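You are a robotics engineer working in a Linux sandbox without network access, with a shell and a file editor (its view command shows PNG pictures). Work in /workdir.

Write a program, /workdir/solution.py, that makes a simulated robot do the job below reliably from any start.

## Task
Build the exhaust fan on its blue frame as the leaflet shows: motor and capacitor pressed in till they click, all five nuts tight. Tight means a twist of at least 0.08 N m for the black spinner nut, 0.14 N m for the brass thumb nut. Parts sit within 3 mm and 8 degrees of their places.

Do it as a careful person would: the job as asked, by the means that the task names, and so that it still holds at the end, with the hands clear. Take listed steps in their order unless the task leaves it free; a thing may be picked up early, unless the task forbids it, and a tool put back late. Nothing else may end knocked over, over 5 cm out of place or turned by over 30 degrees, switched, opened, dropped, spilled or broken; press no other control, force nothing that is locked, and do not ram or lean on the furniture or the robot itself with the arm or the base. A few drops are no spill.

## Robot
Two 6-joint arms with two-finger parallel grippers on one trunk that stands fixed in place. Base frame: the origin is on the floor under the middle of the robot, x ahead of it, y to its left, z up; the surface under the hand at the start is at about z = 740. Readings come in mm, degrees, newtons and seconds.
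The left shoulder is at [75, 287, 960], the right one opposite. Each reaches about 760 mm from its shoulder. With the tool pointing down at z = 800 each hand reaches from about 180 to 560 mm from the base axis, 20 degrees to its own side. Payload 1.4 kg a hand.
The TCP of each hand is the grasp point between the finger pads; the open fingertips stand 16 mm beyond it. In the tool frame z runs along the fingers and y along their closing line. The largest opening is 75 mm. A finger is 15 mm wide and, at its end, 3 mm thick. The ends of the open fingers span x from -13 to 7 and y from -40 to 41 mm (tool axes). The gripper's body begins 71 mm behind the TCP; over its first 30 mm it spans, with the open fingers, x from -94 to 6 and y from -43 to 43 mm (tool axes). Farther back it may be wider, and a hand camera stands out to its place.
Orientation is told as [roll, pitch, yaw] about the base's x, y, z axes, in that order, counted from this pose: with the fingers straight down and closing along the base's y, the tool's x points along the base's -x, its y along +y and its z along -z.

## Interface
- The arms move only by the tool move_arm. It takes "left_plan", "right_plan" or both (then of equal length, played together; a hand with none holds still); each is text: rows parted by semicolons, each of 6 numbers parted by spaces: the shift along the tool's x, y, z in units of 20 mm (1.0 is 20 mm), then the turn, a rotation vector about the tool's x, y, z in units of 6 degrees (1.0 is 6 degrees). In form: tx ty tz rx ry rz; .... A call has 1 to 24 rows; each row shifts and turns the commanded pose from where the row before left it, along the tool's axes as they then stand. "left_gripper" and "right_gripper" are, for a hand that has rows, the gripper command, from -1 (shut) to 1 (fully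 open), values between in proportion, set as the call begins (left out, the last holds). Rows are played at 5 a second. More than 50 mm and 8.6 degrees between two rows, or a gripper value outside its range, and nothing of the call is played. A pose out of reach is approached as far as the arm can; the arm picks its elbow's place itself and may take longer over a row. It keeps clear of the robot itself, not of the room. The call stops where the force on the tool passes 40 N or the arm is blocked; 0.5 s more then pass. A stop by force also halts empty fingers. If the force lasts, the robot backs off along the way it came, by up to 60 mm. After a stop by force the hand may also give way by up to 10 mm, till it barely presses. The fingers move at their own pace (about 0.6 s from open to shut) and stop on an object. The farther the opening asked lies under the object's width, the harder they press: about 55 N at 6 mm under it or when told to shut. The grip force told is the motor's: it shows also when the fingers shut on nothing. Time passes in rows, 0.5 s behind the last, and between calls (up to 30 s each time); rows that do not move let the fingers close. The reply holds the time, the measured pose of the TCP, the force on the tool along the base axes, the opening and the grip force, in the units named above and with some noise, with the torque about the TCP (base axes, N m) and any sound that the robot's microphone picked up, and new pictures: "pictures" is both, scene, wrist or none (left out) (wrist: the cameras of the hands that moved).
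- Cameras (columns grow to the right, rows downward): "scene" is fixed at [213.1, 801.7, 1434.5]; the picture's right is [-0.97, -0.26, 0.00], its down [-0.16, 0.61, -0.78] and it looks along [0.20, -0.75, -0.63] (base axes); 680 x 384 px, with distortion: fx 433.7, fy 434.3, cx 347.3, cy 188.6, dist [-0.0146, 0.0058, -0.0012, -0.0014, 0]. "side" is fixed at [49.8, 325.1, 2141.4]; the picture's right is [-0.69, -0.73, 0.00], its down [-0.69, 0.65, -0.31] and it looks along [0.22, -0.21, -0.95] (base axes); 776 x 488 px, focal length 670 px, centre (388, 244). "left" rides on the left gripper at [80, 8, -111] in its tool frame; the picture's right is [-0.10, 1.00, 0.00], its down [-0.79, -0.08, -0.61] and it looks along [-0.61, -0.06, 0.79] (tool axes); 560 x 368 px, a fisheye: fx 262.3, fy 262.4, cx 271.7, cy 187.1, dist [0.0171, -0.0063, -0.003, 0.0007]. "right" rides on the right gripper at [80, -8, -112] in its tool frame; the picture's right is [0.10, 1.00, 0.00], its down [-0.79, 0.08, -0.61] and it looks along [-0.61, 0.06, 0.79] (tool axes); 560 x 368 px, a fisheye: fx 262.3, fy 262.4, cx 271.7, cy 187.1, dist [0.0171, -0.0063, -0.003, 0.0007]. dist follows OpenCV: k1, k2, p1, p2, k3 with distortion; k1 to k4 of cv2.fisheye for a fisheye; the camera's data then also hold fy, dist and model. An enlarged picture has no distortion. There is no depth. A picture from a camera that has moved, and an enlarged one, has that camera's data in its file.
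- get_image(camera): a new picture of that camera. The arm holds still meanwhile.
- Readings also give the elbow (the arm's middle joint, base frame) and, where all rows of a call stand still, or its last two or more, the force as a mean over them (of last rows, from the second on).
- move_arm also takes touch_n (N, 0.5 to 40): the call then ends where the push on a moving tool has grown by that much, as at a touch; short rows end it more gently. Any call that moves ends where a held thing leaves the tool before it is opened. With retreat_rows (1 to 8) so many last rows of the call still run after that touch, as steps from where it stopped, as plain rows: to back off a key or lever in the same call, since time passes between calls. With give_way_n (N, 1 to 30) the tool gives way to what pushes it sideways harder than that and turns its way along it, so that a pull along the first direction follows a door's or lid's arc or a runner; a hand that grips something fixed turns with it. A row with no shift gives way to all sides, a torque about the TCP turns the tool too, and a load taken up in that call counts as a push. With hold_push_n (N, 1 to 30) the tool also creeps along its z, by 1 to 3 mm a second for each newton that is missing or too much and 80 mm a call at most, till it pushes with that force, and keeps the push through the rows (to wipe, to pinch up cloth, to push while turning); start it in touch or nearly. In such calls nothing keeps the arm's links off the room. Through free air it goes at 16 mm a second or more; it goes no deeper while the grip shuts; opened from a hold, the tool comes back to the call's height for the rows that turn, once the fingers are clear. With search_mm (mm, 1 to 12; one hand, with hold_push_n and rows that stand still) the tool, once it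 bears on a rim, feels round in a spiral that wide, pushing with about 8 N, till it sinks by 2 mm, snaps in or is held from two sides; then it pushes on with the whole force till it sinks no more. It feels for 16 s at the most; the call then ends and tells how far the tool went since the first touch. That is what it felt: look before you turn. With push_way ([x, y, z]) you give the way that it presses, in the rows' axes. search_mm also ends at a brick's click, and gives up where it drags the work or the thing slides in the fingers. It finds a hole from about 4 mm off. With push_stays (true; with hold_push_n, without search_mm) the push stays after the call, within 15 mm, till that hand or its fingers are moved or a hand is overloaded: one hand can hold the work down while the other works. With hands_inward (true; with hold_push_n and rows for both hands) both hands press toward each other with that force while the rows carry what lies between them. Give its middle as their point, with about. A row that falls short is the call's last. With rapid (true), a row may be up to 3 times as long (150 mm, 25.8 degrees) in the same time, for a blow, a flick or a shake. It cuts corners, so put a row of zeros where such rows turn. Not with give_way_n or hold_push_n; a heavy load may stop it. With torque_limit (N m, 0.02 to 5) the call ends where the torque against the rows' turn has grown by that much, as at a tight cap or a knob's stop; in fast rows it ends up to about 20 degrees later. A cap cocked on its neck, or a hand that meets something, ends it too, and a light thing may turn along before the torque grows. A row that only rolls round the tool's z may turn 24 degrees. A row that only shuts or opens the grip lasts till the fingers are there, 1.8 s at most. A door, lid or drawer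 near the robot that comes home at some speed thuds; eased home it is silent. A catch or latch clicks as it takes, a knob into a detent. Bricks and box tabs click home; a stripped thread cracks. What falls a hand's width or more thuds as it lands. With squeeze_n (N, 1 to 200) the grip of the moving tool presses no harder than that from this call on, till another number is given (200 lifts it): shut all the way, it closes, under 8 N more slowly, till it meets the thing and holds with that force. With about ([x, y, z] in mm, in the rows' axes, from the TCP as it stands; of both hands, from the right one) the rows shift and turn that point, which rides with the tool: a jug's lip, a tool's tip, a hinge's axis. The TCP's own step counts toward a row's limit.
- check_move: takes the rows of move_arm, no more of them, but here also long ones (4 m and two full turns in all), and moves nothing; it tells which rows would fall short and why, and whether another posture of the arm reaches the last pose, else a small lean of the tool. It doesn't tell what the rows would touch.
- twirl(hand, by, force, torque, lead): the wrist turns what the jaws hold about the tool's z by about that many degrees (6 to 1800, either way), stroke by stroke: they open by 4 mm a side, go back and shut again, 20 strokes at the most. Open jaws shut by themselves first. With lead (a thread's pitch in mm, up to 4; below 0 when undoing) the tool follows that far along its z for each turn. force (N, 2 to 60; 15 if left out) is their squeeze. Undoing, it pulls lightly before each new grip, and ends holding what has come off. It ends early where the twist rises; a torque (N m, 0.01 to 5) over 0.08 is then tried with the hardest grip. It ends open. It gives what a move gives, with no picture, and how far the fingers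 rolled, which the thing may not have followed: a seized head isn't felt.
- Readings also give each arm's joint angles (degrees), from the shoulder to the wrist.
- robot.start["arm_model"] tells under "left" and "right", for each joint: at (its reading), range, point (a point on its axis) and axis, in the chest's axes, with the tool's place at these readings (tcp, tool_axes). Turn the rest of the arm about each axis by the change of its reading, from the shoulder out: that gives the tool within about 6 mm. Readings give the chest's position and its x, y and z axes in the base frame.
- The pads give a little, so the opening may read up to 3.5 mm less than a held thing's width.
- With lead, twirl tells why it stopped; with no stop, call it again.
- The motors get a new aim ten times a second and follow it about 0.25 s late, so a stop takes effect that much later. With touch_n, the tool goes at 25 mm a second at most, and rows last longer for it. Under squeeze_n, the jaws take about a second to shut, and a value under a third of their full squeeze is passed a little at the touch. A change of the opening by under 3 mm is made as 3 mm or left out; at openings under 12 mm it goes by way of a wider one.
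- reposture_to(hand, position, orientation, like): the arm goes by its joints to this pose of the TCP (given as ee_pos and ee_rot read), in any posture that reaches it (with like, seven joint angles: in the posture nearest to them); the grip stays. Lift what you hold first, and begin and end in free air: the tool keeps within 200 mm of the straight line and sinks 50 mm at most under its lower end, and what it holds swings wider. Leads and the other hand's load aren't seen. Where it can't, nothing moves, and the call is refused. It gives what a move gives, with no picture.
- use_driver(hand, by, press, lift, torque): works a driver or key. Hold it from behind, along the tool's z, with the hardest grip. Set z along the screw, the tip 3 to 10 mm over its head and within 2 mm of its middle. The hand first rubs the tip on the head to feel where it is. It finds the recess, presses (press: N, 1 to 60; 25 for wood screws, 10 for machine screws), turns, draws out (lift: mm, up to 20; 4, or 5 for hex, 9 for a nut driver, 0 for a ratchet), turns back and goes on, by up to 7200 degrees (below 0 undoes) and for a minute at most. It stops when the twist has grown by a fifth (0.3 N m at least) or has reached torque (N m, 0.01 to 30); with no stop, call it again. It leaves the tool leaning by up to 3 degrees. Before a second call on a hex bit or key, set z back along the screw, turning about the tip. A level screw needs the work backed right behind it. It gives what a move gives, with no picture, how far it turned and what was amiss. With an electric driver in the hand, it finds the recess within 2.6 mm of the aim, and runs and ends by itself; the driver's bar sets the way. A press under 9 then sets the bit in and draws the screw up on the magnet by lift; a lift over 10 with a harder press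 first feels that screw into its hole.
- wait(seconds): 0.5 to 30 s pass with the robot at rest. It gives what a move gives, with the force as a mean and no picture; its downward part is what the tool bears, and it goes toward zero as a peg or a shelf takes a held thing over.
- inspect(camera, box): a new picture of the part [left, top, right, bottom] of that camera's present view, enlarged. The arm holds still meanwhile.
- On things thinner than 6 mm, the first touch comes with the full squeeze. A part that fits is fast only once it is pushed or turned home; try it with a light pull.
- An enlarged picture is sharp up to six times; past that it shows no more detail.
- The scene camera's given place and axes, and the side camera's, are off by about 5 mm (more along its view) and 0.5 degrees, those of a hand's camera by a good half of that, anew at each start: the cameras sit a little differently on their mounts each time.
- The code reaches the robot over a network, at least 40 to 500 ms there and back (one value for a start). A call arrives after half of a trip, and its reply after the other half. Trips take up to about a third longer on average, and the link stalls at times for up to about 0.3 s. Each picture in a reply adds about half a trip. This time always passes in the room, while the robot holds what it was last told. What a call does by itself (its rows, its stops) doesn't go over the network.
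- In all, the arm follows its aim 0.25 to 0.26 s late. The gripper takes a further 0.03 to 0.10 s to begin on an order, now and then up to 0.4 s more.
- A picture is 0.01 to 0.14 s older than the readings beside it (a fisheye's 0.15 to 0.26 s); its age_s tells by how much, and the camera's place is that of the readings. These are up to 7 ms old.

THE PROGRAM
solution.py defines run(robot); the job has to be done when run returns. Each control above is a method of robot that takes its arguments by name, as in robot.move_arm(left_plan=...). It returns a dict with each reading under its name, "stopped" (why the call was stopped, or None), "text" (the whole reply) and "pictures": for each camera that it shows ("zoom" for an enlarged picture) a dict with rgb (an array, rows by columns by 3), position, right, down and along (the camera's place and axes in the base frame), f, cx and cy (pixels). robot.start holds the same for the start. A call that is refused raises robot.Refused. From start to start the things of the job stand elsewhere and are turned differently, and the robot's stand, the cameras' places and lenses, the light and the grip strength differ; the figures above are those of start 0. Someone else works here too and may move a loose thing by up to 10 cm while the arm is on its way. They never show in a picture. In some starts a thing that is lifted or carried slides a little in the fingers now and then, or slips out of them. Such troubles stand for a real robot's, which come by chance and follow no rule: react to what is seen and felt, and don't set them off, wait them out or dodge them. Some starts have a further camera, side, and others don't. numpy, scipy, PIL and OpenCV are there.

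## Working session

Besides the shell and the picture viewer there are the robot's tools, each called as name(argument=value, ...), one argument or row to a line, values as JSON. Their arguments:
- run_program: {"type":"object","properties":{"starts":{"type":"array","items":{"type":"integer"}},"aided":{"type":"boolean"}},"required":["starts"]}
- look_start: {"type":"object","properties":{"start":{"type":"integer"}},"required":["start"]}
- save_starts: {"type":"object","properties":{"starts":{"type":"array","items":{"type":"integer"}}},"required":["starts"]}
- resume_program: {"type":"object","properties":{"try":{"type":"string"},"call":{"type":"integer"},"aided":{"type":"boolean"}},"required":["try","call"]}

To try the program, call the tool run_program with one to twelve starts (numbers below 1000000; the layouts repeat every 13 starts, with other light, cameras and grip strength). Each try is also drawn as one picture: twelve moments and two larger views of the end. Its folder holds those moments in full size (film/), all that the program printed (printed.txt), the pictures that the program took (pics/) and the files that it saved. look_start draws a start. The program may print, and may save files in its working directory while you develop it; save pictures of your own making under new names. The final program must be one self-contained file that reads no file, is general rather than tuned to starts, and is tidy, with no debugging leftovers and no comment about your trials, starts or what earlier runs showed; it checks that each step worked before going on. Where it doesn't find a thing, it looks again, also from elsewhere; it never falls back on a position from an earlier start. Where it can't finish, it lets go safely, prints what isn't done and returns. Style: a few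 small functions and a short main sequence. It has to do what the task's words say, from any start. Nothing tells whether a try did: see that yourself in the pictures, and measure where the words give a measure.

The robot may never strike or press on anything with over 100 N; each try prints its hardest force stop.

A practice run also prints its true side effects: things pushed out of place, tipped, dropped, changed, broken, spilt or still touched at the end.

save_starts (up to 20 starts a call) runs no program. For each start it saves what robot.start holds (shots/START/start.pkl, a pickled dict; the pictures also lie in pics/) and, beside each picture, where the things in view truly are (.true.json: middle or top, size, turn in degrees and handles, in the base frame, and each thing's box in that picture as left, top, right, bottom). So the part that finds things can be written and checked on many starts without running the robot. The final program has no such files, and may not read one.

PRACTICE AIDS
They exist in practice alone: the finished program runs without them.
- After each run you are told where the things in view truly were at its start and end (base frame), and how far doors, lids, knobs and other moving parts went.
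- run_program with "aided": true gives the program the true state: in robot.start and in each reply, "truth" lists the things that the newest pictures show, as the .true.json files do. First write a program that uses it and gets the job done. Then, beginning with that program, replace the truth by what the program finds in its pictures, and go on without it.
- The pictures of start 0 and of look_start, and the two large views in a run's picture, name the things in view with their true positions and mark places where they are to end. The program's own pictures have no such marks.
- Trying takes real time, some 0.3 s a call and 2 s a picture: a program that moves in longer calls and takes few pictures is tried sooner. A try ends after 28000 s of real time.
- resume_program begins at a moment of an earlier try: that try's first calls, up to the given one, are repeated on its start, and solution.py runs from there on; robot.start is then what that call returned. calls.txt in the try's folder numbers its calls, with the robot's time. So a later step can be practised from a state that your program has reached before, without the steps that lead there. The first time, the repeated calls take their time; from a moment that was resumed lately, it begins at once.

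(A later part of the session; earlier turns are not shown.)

```bash
cd /workdir && cat src/86_install.py src/88_screw.py src/70_calibrate.py
```

```text
# ---------------------------------------------------------------- building parts in

@dataclass(eq=False)
class Step:
    kind: Kind
    seat: np.ndarray  # the part's pose in the frame's axes
    entry: float  # how far above its seat the part meets the rim or the tips that guide it
    guides: list  # where that happens, in the frame's axes
    leeway: float  # how far aside it still finds its way in
    snaps: bool = False
    screws: bool = False

    @property
    def stall(self):
        """How far above its seat a light push leaves the part."""
        return self.entry - LEAD_IN if self.screws else 4 * self.snaps


def on_shaft(kind, z, leeway, **rest):
    return Step(kind, pose(z * UP), SHAFT_TOP - z, [(0, 0, SHAFT_TOP)], leeway, **rest)


def on_studs(kind, z, studs, leeway, face=0.0, **rest):
    tips = [(*stud, STUD_TOP) for stud in studs]
    return Step(kind, pose((*np.mean(studs, 0), z)), STUD_TOP - z - face, tips, leeway, **rest)


STEPS = [Step(MOTOR, pose(5 * UP), 15.5, [(0, 0, 20.5), (0, -30, 20.5)], 2, snaps=True),
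         Step(CAPACITOR, pose((*SMALL_CUP, 5)), 13.5, [(*SMALL_CUP, 18.5)], 1.7, snaps=True),
         on_shaft(COLLAR, 44, 2), on_shaft(ROTOR, 56, 1.8), on_shaft(SPINNER, 86, 1.1, screws=True),
         *(on_studs(SPACER, 5, [stud], 1.8) for stud in STUDS),
         on_studs(DUCT, 51, STUDS, 1.4, face=30), on_studs(GUARD, 84, STUDS, 1.2),
         *(on_studs(NUT, 87, [stud], 1.1, screws=True) for stud in STUDS)]
LEAD_IN = 5.0  # how far a nut drops over the tip of its thread
WIND_UP = np.array([0.5, 0, 0, 0, -1.1, 1.4])  # the joints that a descent hardly moves start it from this far aside
TRIALS = [(0, 0, 0), (0, 0, 0), (1, 0, 0), (-1, 0, 0), (0, 1, 0.5), (0, -1, -0.5), (0, 0, 0), (0, 0, 0.7), (0, 0, -0.7),
          (1.8, 0, 0), (-1.8, 0, 0), (0, 0, 0)]  # aside from where the camera sees the place: along x, along y, about z


def over_seat(bench, hand, seat, height):
    """The tool pose that has the held part so high above its seat."""
    return bench.frame.place @ raised(seat, height) @ inverse(hand.load.held)


def height_over(bench, hand, seat):
    hand.check_load()
    return (inverse(bench.frame.place @ seat) @ hand.tool @ hand.load.held)[2, 3]


def refit(kind, guess, views, reach, swing, doubt):
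    """Fits a big upright thing that may have been shifted by reach and turned by swing."""
    def slid(place, reach, swing, step):
        guesses = [place @ spun(yaw) for yaw in np.arange(-swing, swing + 0.1, step)]
        return slide(kind.shape, guesses, views[0], reach, kind.colour, kind.paint)

    best = fit(kind.shape, guess, views, doubt, 12)
    for coarse in slid(guess, reach, swing, 3)[:4] if best[1] < 0.65 else []:
        for fine in slid(coarse, 6 + reach / 10, min(swing, 4.5), 1.5)[:2]:
            rough = fit(kind.shape, fine, views, 2 * np.array(doubt), 14)[0]
            best = max(best, fit(kind.shape, rough, views, doubt, 8), key=lambda result: result[1])
    return best


def follow_frame(bench, hand, views, reach=10, swing=9):
    """Notes the frame's pose; once the duct hides most of it, by way of the duct. Tells how well it showed."""
    def unhide(*things):
        for view in views:
            view.blockers = hand.view_blockers() + bench.blockers(*things)

    frame, spinner, duct = bench.frame, bench.built_in(SPINNER), bench.built_in(DUCT)
    kind, doubt = FRAME_WITH_SPINNER if spinner else FRAME, [4, 4, 2, 0.5, 0.5, 3]
    if duct:
        unhide(frame, duct)
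        place, share = refit(DUCT, duct.place, views, reach, swing, doubt)
        bench.put(frame, place @ inverse(duct.seat) if share > 0.4 else frame.place)
        unhide(frame)
        place = fit(FRAME.shape, frame.place, views, [1.5, 1.5, 0.15, 0.05, 0.05, 0.7], 9)[0]
    else:
        unhide(frame, spinner)
        if len(views[0].edges_of(FRAME.shape, frame.place)) < 90:  # too little of it shows to tell height and turn
            doubt, swing = [3, 3, 0.4, 0.15, 0.15, 0.25], 0
        place, share = refit(kind, frame.place, views, reach, swing, doubt)
    if share < 0.4:
        raise Trouble("the frame is not where it was")
    bench.put(frame, place)
    return share


def sight_work(bench, hand, step):
    """Looks at the held part and its place together, and notes the poses of both."""
    hand.check_load()
    whole = hand.zoom(bench.frame.points[::5])
    close = hand.zoom(np.vstack([load_points(hand), around(carry(bench.frame.place, step.guides), 6)]))
    sight_load(hand, close)
    if angle_between(hand.load.held[:3, 2], inverse(hand.plan.grip)[:3, 2]) > 9:
        raise Trouble("the %s has swung in the fingers" % step.kind.name)
    follow_frame(bench, hand, [whole, close])


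def run_in(hand, tool, height, trail):
    """Comes steadily down to the pose from a height above it. Every joint is made to slide the same way each time,
    so that it trails its aim by about the same angle."""
    path = np.array([hand.joints(raised(tool, up)) for up in np.linspace(height, 0, int(height / 2.2) + 1)])
    path = np.vstack([path[0], path]) + trail
    path[:3] += np.outer([1, 1, 0.4], WIND_UP)
    hand.play(path)
    hand.check_load()


def rehearse(hand, tool, trails):
    """Runs in to a pose in free air, and adds to the list by how much the joints trailed."""
    trail = np.mean(trails[-4:], 0) if trails else joints_for(hand.side, hand.aim) - hand.angles
    run_in(hand, tool, 8, trail)
    trails.append(trail + hand.joints(tool) - hand.angles)


def lower(bench, hand, step, seat):
    """Lowers the held part along its guides. Tells if it went in as far as a light push takes it."""
    for _ in range(3):
        if not step.stall + 2 < height_over(bench, hand, seat) < step.entry - 3:
            break
        hand.shift((step.stall - 2.5 - height_over(bench, hand, seat)) * UP, 5, touch_n=13)
    return height_over(bench, hand, seat) < step.stall + 2


def insert(bench, hand, step, seat):
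    """Puts the held part onto its guides; after a miss it looks again and aims a little aside."""
    def at(gap):
        return over_seat(bench, hand, seat, step.entry + gap)

    if step.kind.pinch_aside:  # the part is so wide that it has to be held aside for a sight of the frame
        travel(hand, hover(hand, at(30) @ pose(hand.load.held[:3, 3] * [0, 1.4, 0])))
        follow_frame(bench, hand, [hand.zoom(bench.frame.points[::5])])
    travel(hand, at(28))
    sight_work(bench, hand, step)
    trails, drift = [], np.zeros(2)
    rehearse(hand, at(13), trails)
    for x, y, z in TRIALS:
        rehearse(hand, at(13), trails)
        sight_work(bench, hand, step)
        aside = np.r_[hand.tool[:2, :2] @ (x, y), 0, 0, 0, z * (len(step.guides) > 1)] * step.leeway
        aim = moved(at(-6.5) @ hand.load.held, aside)
        run_in(hand, moved(aim, np.r_[-drift, 0]) @ inverse(hand.load.held), 22, np.mean(trails[-4:], 0))
        drift = np.clip(drift + 0.5 * change_to(hand.tool @ hand.load.held, aim)[:2], -3, 3)
        if lower(bench, hand, step, seat):
            return
        hand.shift((step.entry + 13 - height_over(bench, hand, seat) - hand.strain[2]) * UP, 6)
    raise Trouble("the %s does not go in" % step.kind.name)


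def press_home(bench, hand, seat):
    """Presses in small steps till the part clicks, and one step more."""
    part = hand.load
    for _ in range(12):
        clicked = part.clicked
        if hand.force[2] > 34 or hand.shift(-3 * UP, 4) or clicked:
            break
    if height_over(bench, hand, seat) > -1 and not part.clicked:
        raise Trouble("the %s did not click home" % part.kind.name)
    part.rise = 0


# ---------------------------------------------------------------- screwing a nut down

ROLL = 110  # a stroke runs from this angle before the middle of the wrist's roll to as far beyond
SNUG, TIGHT, FIRM = 0.15, 0.32, 0.25  # N m: the rise that ends a stroke; readings that show a nut to be tight
THREAD_TURNS, PITCH = 6, 1.0
NUT_IN_FINGERS = pose((0, 0, FINGERTIP + 5.5), FINGERS_DOWN)


def mid_roll(hand, place):
    """The nut's pose, spun to where the wrist that holds it is at the middle of its roll."""
    for _ in range(3):
        place = place @ spun(hand.joints(place @ inverse(hand.load.held))[5])
    return place


def rolled(hand, middle):
    return -bearing((inverse(middle) @ hand.tool @ hand.load.held)[:, 0])


def roll_pose(hand, middle, angle):
    return middle @ spun(-angle) @ inverse(hand.load.held)


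def sweep(hand, middle, start, end, speed, **options):
    """Sets the grip and rolls about the nut's axis, by speed degrees a row."""
    angles = np.linspace(start, end, int(abs(end - start) / speed) + 2)
    path = np.array([hand.joints(roll_pose(hand, middle, angle)) for angle in angles])
    rows = path[1:] + FRICTION_TRAIL * np.tanh(np.diff(path, axis=0) / 0.1)
    return hand.play([joints_for(hand.side, hand.aim), *rows], rapid=True, **options)


def swing_back(hand, place):
    """Opens the fingers and takes them back to the start of a stroke, centred on the nut. Gives the roll's middle."""
    hand.load.held = NUT_IN_FINGERS
    middle = mid_roll(hand, place)
    sweep(hand, middle, rolled(hand, middle), -ROLL, 20, opening=hand.load.kind.width + 17)
    aim = hand.aim
    hand.settle(roll_pose(hand, middle, rolled(hand, middle)), 2.5, 2)
    hand.aim = aim  # the correction then stays in the strokes that follow
    return middle


def proves_tight(hand, middle):
    """Turns on in small steps while the twist is watched; at worst the frame turns along."""
    for angle in range(-ROLL, 20 - ROLL, 4):
        sweep(hand, raised(middle, -2), angle, angle + 4, 2.1, opening=0)
        hand.check_load()
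        if hand.twist > TIGHT:
            return True
    return hand.twist > FIRM


def screw_down(bench, hand, seat):
    """Turns the held nut till it is tight. While it runs freely, it leads the frame gently back to its site."""
    foot = pose((*(hand.tool @ hand.load.held)[:2, 3], (bench.frame.place @ seat)[2, 3]))
    strayed = ((bench.frame.place - bench.site) @ seat)[:2, 3]
    to_go, snug = 360 * min(hand.load.rise / PITCH, THREAD_TURNS), False
    middle = mid_roll(hand, raised(foot, to_go * PITCH / 360))
    for _ in range(20):
        if snug and proves_tight(hand, middle):
            return
        start, free = rolled(hand, middle), to_go > 600
        snug = sweep(hand, middle, start, ROLL, 16 if free else 7, opening=0, torque_limit=SNUG)
        hand.check_load()
        hand.settle(roll_pose(hand, middle, rolled(hand, middle)), 7, 2)  # a stroke may drag the frame along
        to_go -= rolled(hand, middle) - start
        hand.load.rise = max(to_go, 0) * PITCH / 360
        if free and norm(strayed) > 3:
            foot[:2, 3] -= 1.5 * unit(strayed)
            strayed -= 1.5 * unit(strayed)
        middle = swing_back(hand, raised(foot, hand.load.rise))
    raise Trouble("the %s does not get tight" % hand.load.kind.name)


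# ---------------------------------------------------------------- calibration

CALIBRATION_LOOKS = [(300, 0, 0), (280, 55, 10), (380, 0, 25), (290, -55, 10), (270, 0, 35), (400, -25, 0)]
SEARCH_SPOTS = [(480, 80, TABLE), (420, -120, TABLE), (400, 250, TABLE)]
ERROR_SIZES = np.array([1, 1, 1.5, 5, 2, 3, 2, 2, 2, 0.4, 0.4, 0.4])


def find_mount(hand):
    """Finds where the camera sits on the hand, from the outline of the fingers."""
    tool = hand.tool
    view = hand.zoom(carry(tool, [(7, -hand.opening / 2 - 14, -20), (7, hand.opening / 2 + 14, -20), (0, 0, 30)]))
    view.camera, view.blockers = hand.mount, []
    outline = finger_outline(hand.opening)
    doubt = [6, 6, 6, 0.02, 0.02, 0.02]
    guesses = [pose(unit(hand.mount[:3, 3]) * depth) for depth in (-8, -4, 0, 4, 8)]
    fingers, share = max((fit(outline, pose(), [view], doubt, 8, start) for start in slide(outline, guesses, view, 14, "any")),
                         key=lambda result: result[1])
    if share > 0.6:
        hand.mount = inverse(fingers) @ hand.mount
    return share > 0.6


def sight_frame(hand, near, yaws, reach):
    """The frame's pose in the camera's axes, found while the arm's errors are still unknown."""
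    view = hand.zoom(near + [(x, y, 40) for x in (-85 - reach, 85 + reach) for y in (-85 - reach, 85 + reach)])
    starts = slide(FRAME.shape, [pose(near, turn(z=yaw)) for yaw in yaws], view, reach + 15)[:6]
    doubt = [40, 40, 40, 8, 8, 10]
    rough = max((fit(FRAME.shape, start, [view], doubt, 16) for start in starts), key=lambda result: result[1])[0]
    place, share = max((fit(FRAME.shape, rough @ spun(90 * k), [view], doubt, 8) for k in range(4)),
                       key=lambda result: result[1])
    return inverse(view.camera) @ place if share > 0.6 else None


def blue_spot(hand):
    """The middle of the largest blue patch on the table that the camera shows."""
    view = hand.wide_view()
    for pixels in blobs(view.colours["blue"]):
        points = ground_points(view, pixels, TABLE + 5)
        middle = (np.percentile(points, 3, 0) + np.percentile(points, 97, 0)) / 2
        if 200 < middle[0] < 800 and abs(middle[1]) < 450 and 70 < np.ptp(points[:, :2], axis=0).min() < 320:
            return middle - 5 * UP
    return None


def solve_errors(hands, stations):
    """Finds the arms' errors that make the sightings of each station agree on one frame lying flat there.
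    Gives the frame's last pose, and by how much the sightings of that miss it."""
    def places(station):
        return [hand.camera_at(hand.corrected(angles)) @ seen for hand, angles, seen in station]

    def misses(values):
        for k, hand in enumerate(hands):
            hand.errors = values[12 * k:12 * k + 12]
        flats = [pose((x, y, TABLE), turn(z=yaw)) for x, y, yaw in values[24:].reshape(-1, 3)]
        changes = [change_to(place, flat) for station, flat in zip(stations, flats) for place in places(station)]
        return flats[-1], np.array(changes) / [1, 1, 1, 0.25, 0.25, 0.25]

    firsts = [places(station)[0] for station in stations]
    start = np.concatenate([hand.errors for hand in hands] + [[*place[:2, 3], bearing(place[:, 0])] for place in firsts])
    best = least_squares(lambda v: np.r_[misses(v)[1].ravel(), v[:24] / np.tile(ERROR_SIZES, 2)], start,
                         loss="soft_l1", f_scale=2).x
    frame, left_over = misses(best)
    return frame, norm(left_over[-len(stations[-1]):], 1).max()


def calibrate(bench):
    """Looks at the frame from several sides with each hand, to learn the errors of its joints and camera."""
    hands, frame, station = bench.hands, bench.frame.place, []
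    for hand, other in (hands, hands[::-1]):
        park(other)
        mounted, own = False, 0
        for attempt in range(14):
            distance, twist, slant = CALIBRATION_LOOKS[attempt % len(CALIBRATION_LOOKS)]
            lost = frame is None or (attempt > 1 and not own)
            look(hand, SEARCH_SPOTS[attempt % 3] if lost else frame[:3, 3], distance + (0 if own else 70), twist, slant)
            mounted = mounted or find_mount(hand)
            seen = sight_frame(hand, frame[:3, 3], [bearing(frame[:, 0])], 15) if own else None
            if seen is None:
                spot = blue_spot(hand)
                seen = None if spot is None else sight_frame(hand, spot, range(0, 90, 6), 25)
            if seen is None or not mounted:
                continue
            station, own = station + [(hand, hand.angles, seen)], own + 1
            frame, miss = solve_errors(hands, bench.stations + [station])
            if miss > 10:  # the frame has been moved: only the newest sighting still holds
                station, own = station[-1:], 1
                frame, _ = solve_errors(hands, bench.stations + [station])
            if own == len(CALIBRATION_LOOKS):
                break
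        if own < 3:
            raise Trouble("the frame was not found")
    bench.stations.append(station)
    bench.put(bench.frame, frame)
```

```bash
cd /workdir && cat src/10_geometry.py src/20_solids.py src/30_parts.py
```

```text
"""Builds the exhaust fan on its blue frame. Lengths are in mm, angles in degrees, poses are 4 x 4."""
import itertools
from contextlib import suppress
from copy import copy
from dataclasses import dataclass, replace
from functools import cache, cached_property, partial

import cv2
import numpy as np
from scipy.optimize import least_squares
from scipy.spatial import ConvexHull

# ---------------------------------------------------------------- poses and arm kinematics

TABLE = 740.0
UP = np.array([0.0, 0.0, 1.0])
FINGERS_DOWN = np.diag([-1.0, 1.0, -1.0])
SHOULDER = {"left": np.array([60.0, 300.0, 960.0]), "right": np.array([60.0, -300.0, 960.0])}
UPPER_ARM, FOREARM, WRIST_LINK, WRIST_TO_TCP = 264.0, (245.0, 0.0, 60.0), 74.03, (44.0, 0.0, 166.3)
JOINT_LOW = np.array([-140, -85, 30, -85, -85, -115])
JOINT_HIGH = np.array([140, 115, 172, 85, 85, 115])


class Trouble(Exception):
    """A step did not work out."""


class OutOfReach(Trouble):
    """The arm did not follow its rows."""


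def norm(v, axis=None):
    return np.linalg.norm(v, axis=axis)


def unit(v):
    return np.asarray(v, float) / (norm(v) + 1e-12)


def wrap(angle, period=360):
    return (angle + period / 2) % period - period / 2


def turn(x=0.0, y=0.0, z=0.0):
    """The rotation matrix of a rotation vector."""
    return cv2.Rodrigues(np.radians([float(x), float(y), float(z)]))[0]


def turn_of(rotation):
    return np.degrees(cv2.Rodrigues(np.ascontiguousarray(rotation[:3, :3]))[0].ravel())


def angle_between(a, b):
    return np.degrees(np.arccos(np.clip(unit(a) @ unit(b), -1, 1)))


def bearing(v):
    return np.degrees(np.arctan2(v[1], v[0]))


def pose(position=(0, 0, 0), rotation=np.eye(3)):
    result = np.eye(4)
    result[:3, :3], result[:3, 3] = rotation, position
    return result


def inverse(p):
    return pose(-p[:3, :3].T @ p[:3, 3], p[:3, :3].T)


def spun(angle):
    return pose(rotation=turn(z=angle))


def carry(p, points):
    return np.asarray(points, float) @ p[:3, :3].T + p[:3, 3]


def moved(p, change):
    """The pose shifted by change[:3] and turned about its origin by change[3:], if given, in the outer axes."""
    return pose(p[:3, 3] + change[:3], turn(*change[3:]) @ p[:3, :3])


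def raised(p, height):
    return moved(p, height * UP)


def change_to(goal, start):
    return np.r_[goal[:3, 3] - start[:3, 3], turn_of(goal[:3, :3] @ start[:3, :3].T)]


def tool_axes(yaw, lean=0.0):
    """Fingers down, leaning toward the bearing yaw; the hand's camera is on the opposite side."""
    return turn(z=yaw) @ turn(y=-lean) @ FINGERS_DOWN


def forward(side, joints):
    a, b, c, d, e, f = joints
    swing = turn(z=a)
    wrist_axes = turn(y=b + c + d - 180)
    wrist = [20, 0, 0] + turn(y=b)[:, 2] * UPPER_ARM + turn(y=b + c - 90) @ FOREARM - wrist_axes[:, 2] * WRIST_LINK
    axes = swing @ wrist_axes @ turn(x=e) @ FINGERS_DOWN @ turn(z=f)
    return pose(SHOULDER[side] + swing @ wrist + axes @ WRIST_TO_TCP, axes)


def joints_for(side, tool):
    """The joint angles for a tool pose, or for a stack of them; beyond the arm's reach the elbow comes out straight."""
    x, y, z = (tool[..., :3, 3] - tool[..., :3, :3] @ WRIST_TO_TCP - SHOULDER[side]).T
    a = np.arctan2(y, x)
    ahead, left, up = (tool[..., row, :3].T for row in range(3))
    ahead, left = np.cos(a) * ahead + np.sin(a) * left, np.cos(a) * left - np.sin(a) * ahead
    e, pitch = np.arcsin(np.clip(left[2], -1, 1)), np.arctan2(-ahead[2], -up[2])
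    f = np.arctan2((ahead[0] * np.sin(pitch) + up[0] * np.cos(pitch)) * np.sin(e) + left[0] * np.cos(e),
                   up[0] * np.sin(pitch) - ahead[0] * np.cos(pitch))
    out, z = np.hypot(x, y) + WRIST_LINK * np.sin(pitch) - 20, z + WRIST_LINK * np.cos(pitch)
    forearm = norm(FOREARM)
    bend = np.arccos(np.clip((out ** 2 + z ** 2 - UPPER_ARM ** 2 - forearm ** 2) / (2 * UPPER_ARM * forearm), -1, 1))
    b = np.arctan2(out, z) - np.arctan2(forearm * np.sin(bend), UPPER_ARM + forearm * np.cos(bend))
    c = bend + np.arctan2(FOREARM[2], FOREARM[0])
    return np.degrees([a, b, c, pitch + np.pi - b - c, e, f]).T


# ---------------------------------------------------------------- solids and their edges
# An edge sample is a row of six numbers: a point and the edge's direction there.

def line(a, b, step=2.0):
    a, b = np.array(a, float), np.array(b, float)
    count = int(max(2, norm(b - a) // step))
    return np.c_[a + np.outer((np.arange(count) + 0.5) / count, b - a), np.tile(unit(b - a), (count, 1))]


def lines(corners, step=2.0):
    return np.vstack([line(a, b, step) for a, b in zip(corners, corners[1:])])


def ring(radius, z, at=(0, 0), span=(0, 360)):
    count = int((12 + 6 * radius ** 0.6) * (span[1] - span[0]) / 360)
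    a = np.radians(span[0] + (span[1] - span[0]) * (np.arange(count) + 0.5) / count)
    return np.c_[at[0] + radius * np.cos(a), at[1] + radius * np.sin(a), a * 0 + z, -np.sin(a), np.cos(a), a * 0]


def carry_edges(p, edges):
    return np.c_[carry(p, edges[:, :3]), edges[:, 3:] @ p[:3, :3].T]


def quartered(edges):
    return np.vstack([carry_edges(spun(90 * k), edges) for k in range(4)])


def faces_of(corners):
    return np.unique(ConvexHull(corners).equations.round(6), axis=0)


class Lathe:
    """A convex outline of (radius, height) corners, spun about an upright axis."""

    def __init__(self, corners, at=(0, 0), rings=None, limbs=None, span=(0, 360)):
        corners = np.array(corners, float)
        self.at = np.array(at, float)
        solid = corners[:, 0].min() == 0
        self.faces = faces_of(np.vstack([corners, corners * [-1, 1]]) if solid else corners)
        self.radius = corners[:, 0].max()
        heights = corners[corners[:, 0] == self.radius, 1]
        self.limbs = [(heights.min(), heights.max())] if limbs is None else limbs
        rings = corners[corners[:, 0] > 0] if rings is None else rings
        self.rings = [ring(r, z, at, span) for r, z in rings]
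        outline = lines(np.c_[corners, corners[:, 0] * 0][list(range(len(corners))) + [0]], 5)
        self.points = np.vstack([ring(r, z, at)[::2 if r > 8 else 5, :3] for r, z in np.r_[outline[:, :2], corners]])

    def distance(self, points):
        flat = np.c_[np.hypot(*(points[:, :2] - self.at).T), points[:, 2]]
        return (flat @ self.faces[:, :2].T + self.faces[:, 2]).max(1)

    def edges(self, eye):
        away = eye[:2] - self.at
        half = np.arccos(min(1, self.radius / (norm(away) + 1e-9)))
        angles = np.arctan2(away[1], away[0]) + np.array([-half, half])
        sides = self.at + self.radius * np.c_[np.cos(angles), np.sin(angles)]
        return self.rings + [line([*p, low], [*p, high], 1.5 + (high - low) / 25)
                             for p in sides for low, high in self.limbs if high - low > 2]


class Block:
    """The convex hull of some corners, less some upright round holes (x, y, radius)."""

    def __init__(self, corners, holes=()):
        self.corners, self.holes = np.array(corners, float), holes
        self.faces = faces_of(self.corners)
        axes = [np.linspace(a, b, int((b - a) / 7) + 2) for a, b in zip(self.corners.min(0), self.corners.max(0))]
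        grid = np.array(list(itertools.product(*axes)))
        self.points = np.vstack([self.corners, grid[abs(self.distance(grid) + 1.9) < 2]])

    def distance(self, points):
        outer = (points @ self.faces[:, :3].T + self.faces[:, 3]).max(1)
        return np.max([outer] + [radius - norm(points[:, :2] - (x, y), 1) for x, y, radius in self.holes], 0)

    def edges(self, eye):
        return []


def bulk(corners, at=(0, 0)):
    """A round solid that takes up room but shows no edges."""
    return Lathe(corners, at, rings=[], limbs=[])


def box(xs, ys, zs, holes=()):
    return Block(list(itertools.product(xs, ys, zs)), holes)


class Shape:
    """Some solids, and further edges (marks) that show on them."""

    def __init__(self, *solids, marks=()):
        self.solids, self.marks = solids, list(marks)
        self.points = np.vstack([solid.points for solid in solids])
        self.middle = (self.points.min(0) + self.points.max(0)) / 2
        self.reach = norm(self.points - self.middle, 1).max()

    def distance(self, points):
        return np.min([solid.distance(points) for solid in self.solids], 0)

    def skin(self, step):
        """Points all over its surface, about a step apart."""
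        axes = [np.linspace(a, b, int((b - a) / step) + 2) for a, b in zip(self.points.min(0), self.points.max(0))]
        grid = np.stack(np.meshgrid(*axes), -1).reshape(-1, 3)
        depth = self.distance(grid)
        return grid[(depth < 0.3 * step) & (depth > -0.9 * step)]

    @cached_property
    def fine_points(self):
        return self.skin(1.8)

    def edges(self, eye):
        return np.vstack(self.marks + [edge for solid in self.solids for edge in solid.edges(eye)])

    def hides(self, points, eye, margin):
        """Which of the points it hides from the eye, if grown by the margin."""
        rays = eye - points
        rays /= norm(rays, 1)[:, None]
        closest = ((self.middle - points) * rays).sum(1)
        near = norm(points + rays * closest[:, None] - self.middle, 1) < self.reach + margin
        along = np.maximum(closest - self.reach, 0.5)
        end = np.minimum(closest + self.reach, norm(eye - points, 1))
        hidden = np.zeros(len(points), bool)
        open_rays = np.flatnonzero(near & (along < end))
        while len(open_rays):
            gap = self.distance(points[open_rays] + rays[open_rays] * along[open_rays, None]) - margin
            hidden[open_rays] = gap < 0
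            along[open_rays] += np.maximum(gap, 0.7)
            open_rays = open_rays[(gap >= 0) & (along[open_rays] < end[open_rays])]
        return hidden


# ---------------------------------------------------------------- the hand and the fan's parts

FINGER_TIP = [(x, y, z) for x, z, thick in ((6.9, 16.3, 2.8), (-5.6, 16.3, 2.8), (-14, 5.7, 4.5), (6.9, -12.5, 7.6),
                                            (-31, -12.5, 7.6)) for y in (0, thick)]
FINGER_ROOT = [(x, y, z) for x, z, thick in ((6.9, -12.5, 7.6), (-31, -12.5, 7.6), (6.9, -66, 29), (-94, -66, 29))
               for y in (0.5, thick)]
FINGER_EDGES = np.vstack([
    lines([(-5.6, 0.17, 15), (-14, -0.14, 3.25), (-32, 1.04, -14.2)]), line((6, 0.9, 16.3), (6, 2.1, 16.3), 0.15),
    lines([(6.9, 3.25, 12.3), (6.9, 5.2, 1), (6.9, 7.59, -12.5), (6.9, 10.72, -20.2), (6.9, 18.1, -38)])])
FINGERS = {side: Shape(*(Block(np.array(piece) * [1, side, 1]) for piece in (FINGER_TIP, FINGER_ROOT)))
           for side in (1, -1)}
PALM = Shape(box((-94, 9), (-50, 50), (-101, -66)), box((-82, -6), (-38, 38), (-270, -101)))
CAMERA = Shape(Block(carry(pose((80, 0, -111), turn(y=-37.5)), box((-20, 20), (-30, 30), (-30, 2)).corners)),
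               box((-10, 70), (-16, 16), (-150, -120)))


def hand_shapes(tool, opening):
    return [(PALM, tool)] + [(finger, tool @ pose((0, side * opening / 2, 0))) for side, finger in FINGERS.items()]


def hand_corners(tool, opening):
    shapes = hand_shapes(tool, opening) + [(CAMERA, tool)]
    return np.vstack([carry(place, solid.corners) for shape, place in shapes for solid in shape.solids])


def finger_outline(opening):
    """The fingers' outline as the hand's camera sees it."""
    edges = FINGER_EDGES + [0, opening / 2, 0, 0, 0, 0]
    return Shape(box((-1, 1), (-1, 1), (0, 2)), marks=[edges, edges * [1, -1, 1, 1, -1, 1]])


@dataclass(eq=False)
class Kind:
    """A kind of part. Its origin is in the middle of its foot, and its z axis points up when it is in place."""
    name: str
    shape: Shape
    colour: str
    paint: np.ndarray  # points that have this colour
    patch: tuple  # the least and the greatest size of its colour's patch in a picture
    width: float = 0  # between the fingers
    pinches: tuple = ()  # the height of the grip, and how far the fingertips reach past it; the best first
    count: int = 1
    symmetry: int = 0  # the turn after which it looks the same; 0 if it is round
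    tilts: tuple = (0,)  # the angles of its axis from upright at which it can rest
    reversible: bool = False
    room: float = 5.5  # beside each finger on the way in
    pinch_aside: float = 0


@dataclass(eq=False)
class Part:
    kind: Kind
    place: np.ndarray
    held: np.ndarray = None  # its pose in the tool's axes while a hand has it
    seat: np.ndarray = None  # its pose in the frame's axes once it is built in
    step: object = None  # the step of the leaflet that built it in
    rise: float = 0  # how far above its seat it still is
    clicked: bool = False
    fast: bool = False  # pressed home or screwed tight, if it needs to be
    done: bool = False  # fast, and seen in its place
    label: float = 0  # the evidence that its pose has the right end up

    @property
    def shape(self):
        return self.kind.shape

    @property
    def points(self):
        return carry(self.place, self.shape.points)

    @property
    def middle(self):
        return carry(self.place, self.shape.middle)

    @property
    def tilt(self):
        return angle_between(self.place[:3, 2], UP)


def dots(*rings):
    return np.vstack([ring(radius, z)[:, :3] for radius, z in rings])


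def border(z):
    return quartered(line([77, -72, z], [77, 72, z], 6))[:, :3]


STUDS = [(x, y) for x in (-66.0, 66.0) for y in (-66.0, 66.0)]
STUD_TOP, SHAFT_TOP, SMALL_CUP = 100.1, 97.0, (52.9, 0.0)
SQUARE = quartered(line([80, -70, 0], [80, 70, 0], 5))


def frame_shape():
    spokes = [carry_edges(spun(90 * k), line([34, side * half, 5], [55, side * half, 5], 4))
              for k, half in enumerate((12.5, 7.05, 7.05, 7.05)) for side in (1, -1)]
    cups = [Lathe([(inner, 0), (outer, 0), (outer, top), (inner, top)], at, [(outer, top), (inner, top)], [], span)
            for inner, outer, top, at, span in ((25.4, 29.6, 20.45, (0, 0), (-70, 250)),
                                                (10.35, 12.87, 18.5, SMALL_CUP, (0, 360)))]
    studs = [Lathe([(0, 5), (2.9, 5), (2.9, STUD_TOP - 0.6), (2.4, STUD_TOP), (0, STUD_TOP)], stud,
                   [(2.4, STUD_TOP)], [(6, 20), (88, 99)]) for stud in STUDS]
    return Shape(box((-80, 80), (-80, 80), (0, 5), [(0, 0, 65.8)]), box((-66, 66), (-7.05, 7.05), (0, 5)),
                 box((-7.05, 7.05), (-66, 66), (0, 5)), box((0, 66), (-12.5, 12.5), (0, 5)), *cups, *studs,
                 marks=[SQUARE + [0, 0, 5, 0, 0, 0], quartered(ring(65.8, 5, span=(18, 72)))] + spokes)


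MOTOR_BODY = Shape(Lathe([(0, 0), (23.1, 0), (25, 1.9), (25, 34.1), (23.1, 36), (0, 36)]),
                   Lathe([(0, 36), (7.7, 36), (7.7, 39), (0, 39)], rings=[(7.7, 39)], limbs=[]),
                   Lathe([(0, 39), (3.92, 39), (3.92, 80.7), (0, 80.7)], rings=[(3.92, 80.7)]),
                   Lathe([(0, 80), (2.75, 80), (2.75, 91.4), (2.3, 92), (0, 92)], rings=[(2.3, 92)], limbs=[(83, 91)]))


def motor_marks():
    """The edges of the motor's key, its two screws and its label."""
    key = [(-5.8, -24.35), (-5.8, -34.8), (5.8, -34.8), (5.8, -24.35)]
    label = [turn(z=angle)[:2, 0] * 25.1 for angle in (-71.5, 45.5)]
    return ([lines([(x, y, z) for x, y in key], 1.2) for z in (2.4, 22)] + [line((*p, 2.4), (*p, 22), 1.6) for p in key]
            + [ring(4, 36.7, at) for at in ((-11.8, -12.1), (11.8, 12.1))]
            + [ring(25.1, z, span=(-71.5, 45.5)) for z in (17.9, 31.9)] + [line((*p, 17.9), (*p, 31.9)) for p in label])


def guard_shape():
    arm = [carry_edges(spun(45), line([70, y, 2], [83, y, 2], 3)) for y in (-5.4, 5.4)]
    lug = np.vstack([ring(3.5, 2.2, (66, 66)), ring(9.7, 2.2, (66, 66), (-80, 170))] + arm)
    lugs = [Block(carry(spun(45 + 90 * k), box((60, 102), (-5, 5), (0, 1.9)).corners)) for k in range(4)]
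    return Shape(Lathe([(0, 25), (20.65, 25), (20.65, 37), (19.5, 39), (0, 39)], rings=[(19.05, 39), (4.65, 39)]),
                 bulk([(0, 0), (66, 0), (52, 15), (21, 25), (0, 25)]), *lugs, marks=[ring(67.2, 2.2), quartered(lug)])


def duct_shape():
    return Shape(box((-80, 80), (-80, 80), (30, 33), [(0, 0, 61)] + [(*stud, 3.8) for stud in STUDS]),
                 Lathe([(61, 0), (63.5, 0), (63.5, 33), (61, 33)], rings=[(61, 0), (61, 33)], limbs=[]),
                 marks=[SQUARE + [0, 0, 33, 0, 0, 0], quartered(ring(3.8, 33, (66, 66)))])


FRAME = Kind("frame", frame_shape(), "blue", border(5), (60, 200), 59.2, ((16, 8), (17, 6), (18, 5)),
             symmetry=360, room=4)
ROTOR = Kind("rotor", Shape(Lathe([(4.44, 0), (17.9, 0), (17.9, 18), (4.44, 18)], rings=[(17.9, 18)], limbs=[]),
                            Lathe([(4.44, 18), (11.85, 18), (11.85, 30), (4.44, 30)]),
                            bulk([(17, 0), (55, 0), (55, 17.5), (17, 17.5)])),
             "red", dots((8, 30), (15, 18)), (45, 140), 23.7, ((25.5, 5), (27, 4), (28, 3.5)), tilts=(0, 180))
GUARD = Kind("guard", guard_shape(), "blue", dots((8, 39), (13, 39)), (18, 55), 43, ((33, 6), (35, 5), (36, 4)),
             symmetry=90)
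DUCT = Kind("duct", duct_shape(), "white", border(33), (130, 270), 19, ((31.5, 5),),
            symmetry=90, room=4.5, pinch_aside=70.5)
MOTOR = Kind("motor", Shape(*MOTOR_BODY.solids, box((-5.8, 5.8), (-34.8, -24), (2.4, 22)), marks=motor_marks()),
             "grey", dots((25, 6), (25, 14), (12, 36)), (45, 125), 7.9, ((52, 9), (60, 9)), symmetry=360, tilts=(0, 90), room=8)
SPACER = Kind("spacer", Shape(Lathe([(3.43, 1.2), (4.63, 0), (6.98, 0), (6.98, 75.7), (6.76, 76), (4.63, 76), (3.43, 74.8)],
                                    rings=[(6.98, 0), (4.63, 0), (3.43, 1.2), (6.85, 76), (4.63, 76), (3.43, 74.8)])),
              "grey", dots((5.7, 76), (5.7, 0)), (7, 95), 14, ((64, 10), (66, 4)), count=4, tilts=(0, 90), reversible=True)
CAPACITOR = Kind("capacitor", Shape(Lathe([(0, 0), (8.45, 0), (9.93, 1.3), (9.93, 38.6), (8.5, 40), (0, 40)], limbs=[(2, 17)]),
                                    Lathe([(0, 17.85), (10.2, 17.85), (10.2, 33.85), (0, 33.85)])),
                 "grey", dots((10, 6), (10, 13), (5, 40), (5, 0)), (19, 75), 20.3, ((30, 7), (30, 4)), tilts=(0, 90, 180))
SPINNER = Kind("spinner nut", Shape(Lathe([(0, 2), (12.9, 2), (12.9, 14.1), (10.85, 18), (0, 18)]),
                                    bulk([(0, 0), (8, 0), (8, 2), (0, 2)]), marks=[ring(3, 0), ring(3.4, 0)]),
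               "black", dots((13, 9), (7, 18), (9, 2)), (19, 48), 25.8, ((9.5, 6.5), (11, 4.5)), tilts=(0, 90, 180))
NUT = Kind("thumb nut", Shape(Lathe([(3.42, 6), (11.35, 6), (11.35, 15), (3.42, 15)], rings=[(11.35, 6), (11.3, 15), (3.42, 15)]),
                              Lathe([(3.42, 0), (5.9, 0), (5.9, 6), (3.42, 6)], rings=[(5.9, 0), (3.42, 0)])),
           "yellow", dots((7.5, 15), (8.5, 6), (11.4, 10.5)), (10, 60), 22.5, ((10.5, 7.5), (10.5, 5), (11.5, 4)),
           count=4, tilts=(0, 50, 90, 180))
COLLAR = Kind("collar", Shape(Lathe([(4.38, 0.6), (5, 0), (8.88, 0), (8.88, 12), (5, 12), (4.38, 11.4)],
                                    rings=[(8.88, 0.4), (4.38, 0.6), (8.88, 11.8), (4.38, 11.4)])),
              "yellow", dots((7, 12), (7, 0), (8.9, 6)), (10, 60), 17.7, ((7.5, 5), (9, 4), (10, 3.5)),
              tilts=(0, 90), reversible=True)
PEGS = [bulk([(0, 8), (3, 8), (3, 24), (0, 24)], (45, y)) for y in (-75, -25, 25, 75)]
BOARD = Kind("board", Shape(box((-75, 75), (-100, 100), (0, 8)), *PEGS,
                            marks=[lines([(-75, -100, 8), (75, -100, 8), (75, 100, 8), (-75, 100, 8), (-75, -100, 8)], 5)]),
             "any", dots((40, 8)), (0, 0))
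SPINNER_ON_SHAFT = Lathe([(0, 88), (12.9, 88), (12.9, 100.1), (10.85, 104), (0, 104)])
FRAME_WITH_SPINNER = replace(FRAME, shape=Shape(*FRAME.shape.solids, SPINNER_ON_SHAFT, marks=FRAME.shape.marks))
FAN = replace(FRAME, shape=Shape(box((-86, 86), (-86, 86), (0, 104))))
LOOSE_KINDS = [ROTOR, GUARD, DUCT, MOTOR, SPACER, CAPACITOR, SPINNER, NUT, COLLAR]
```

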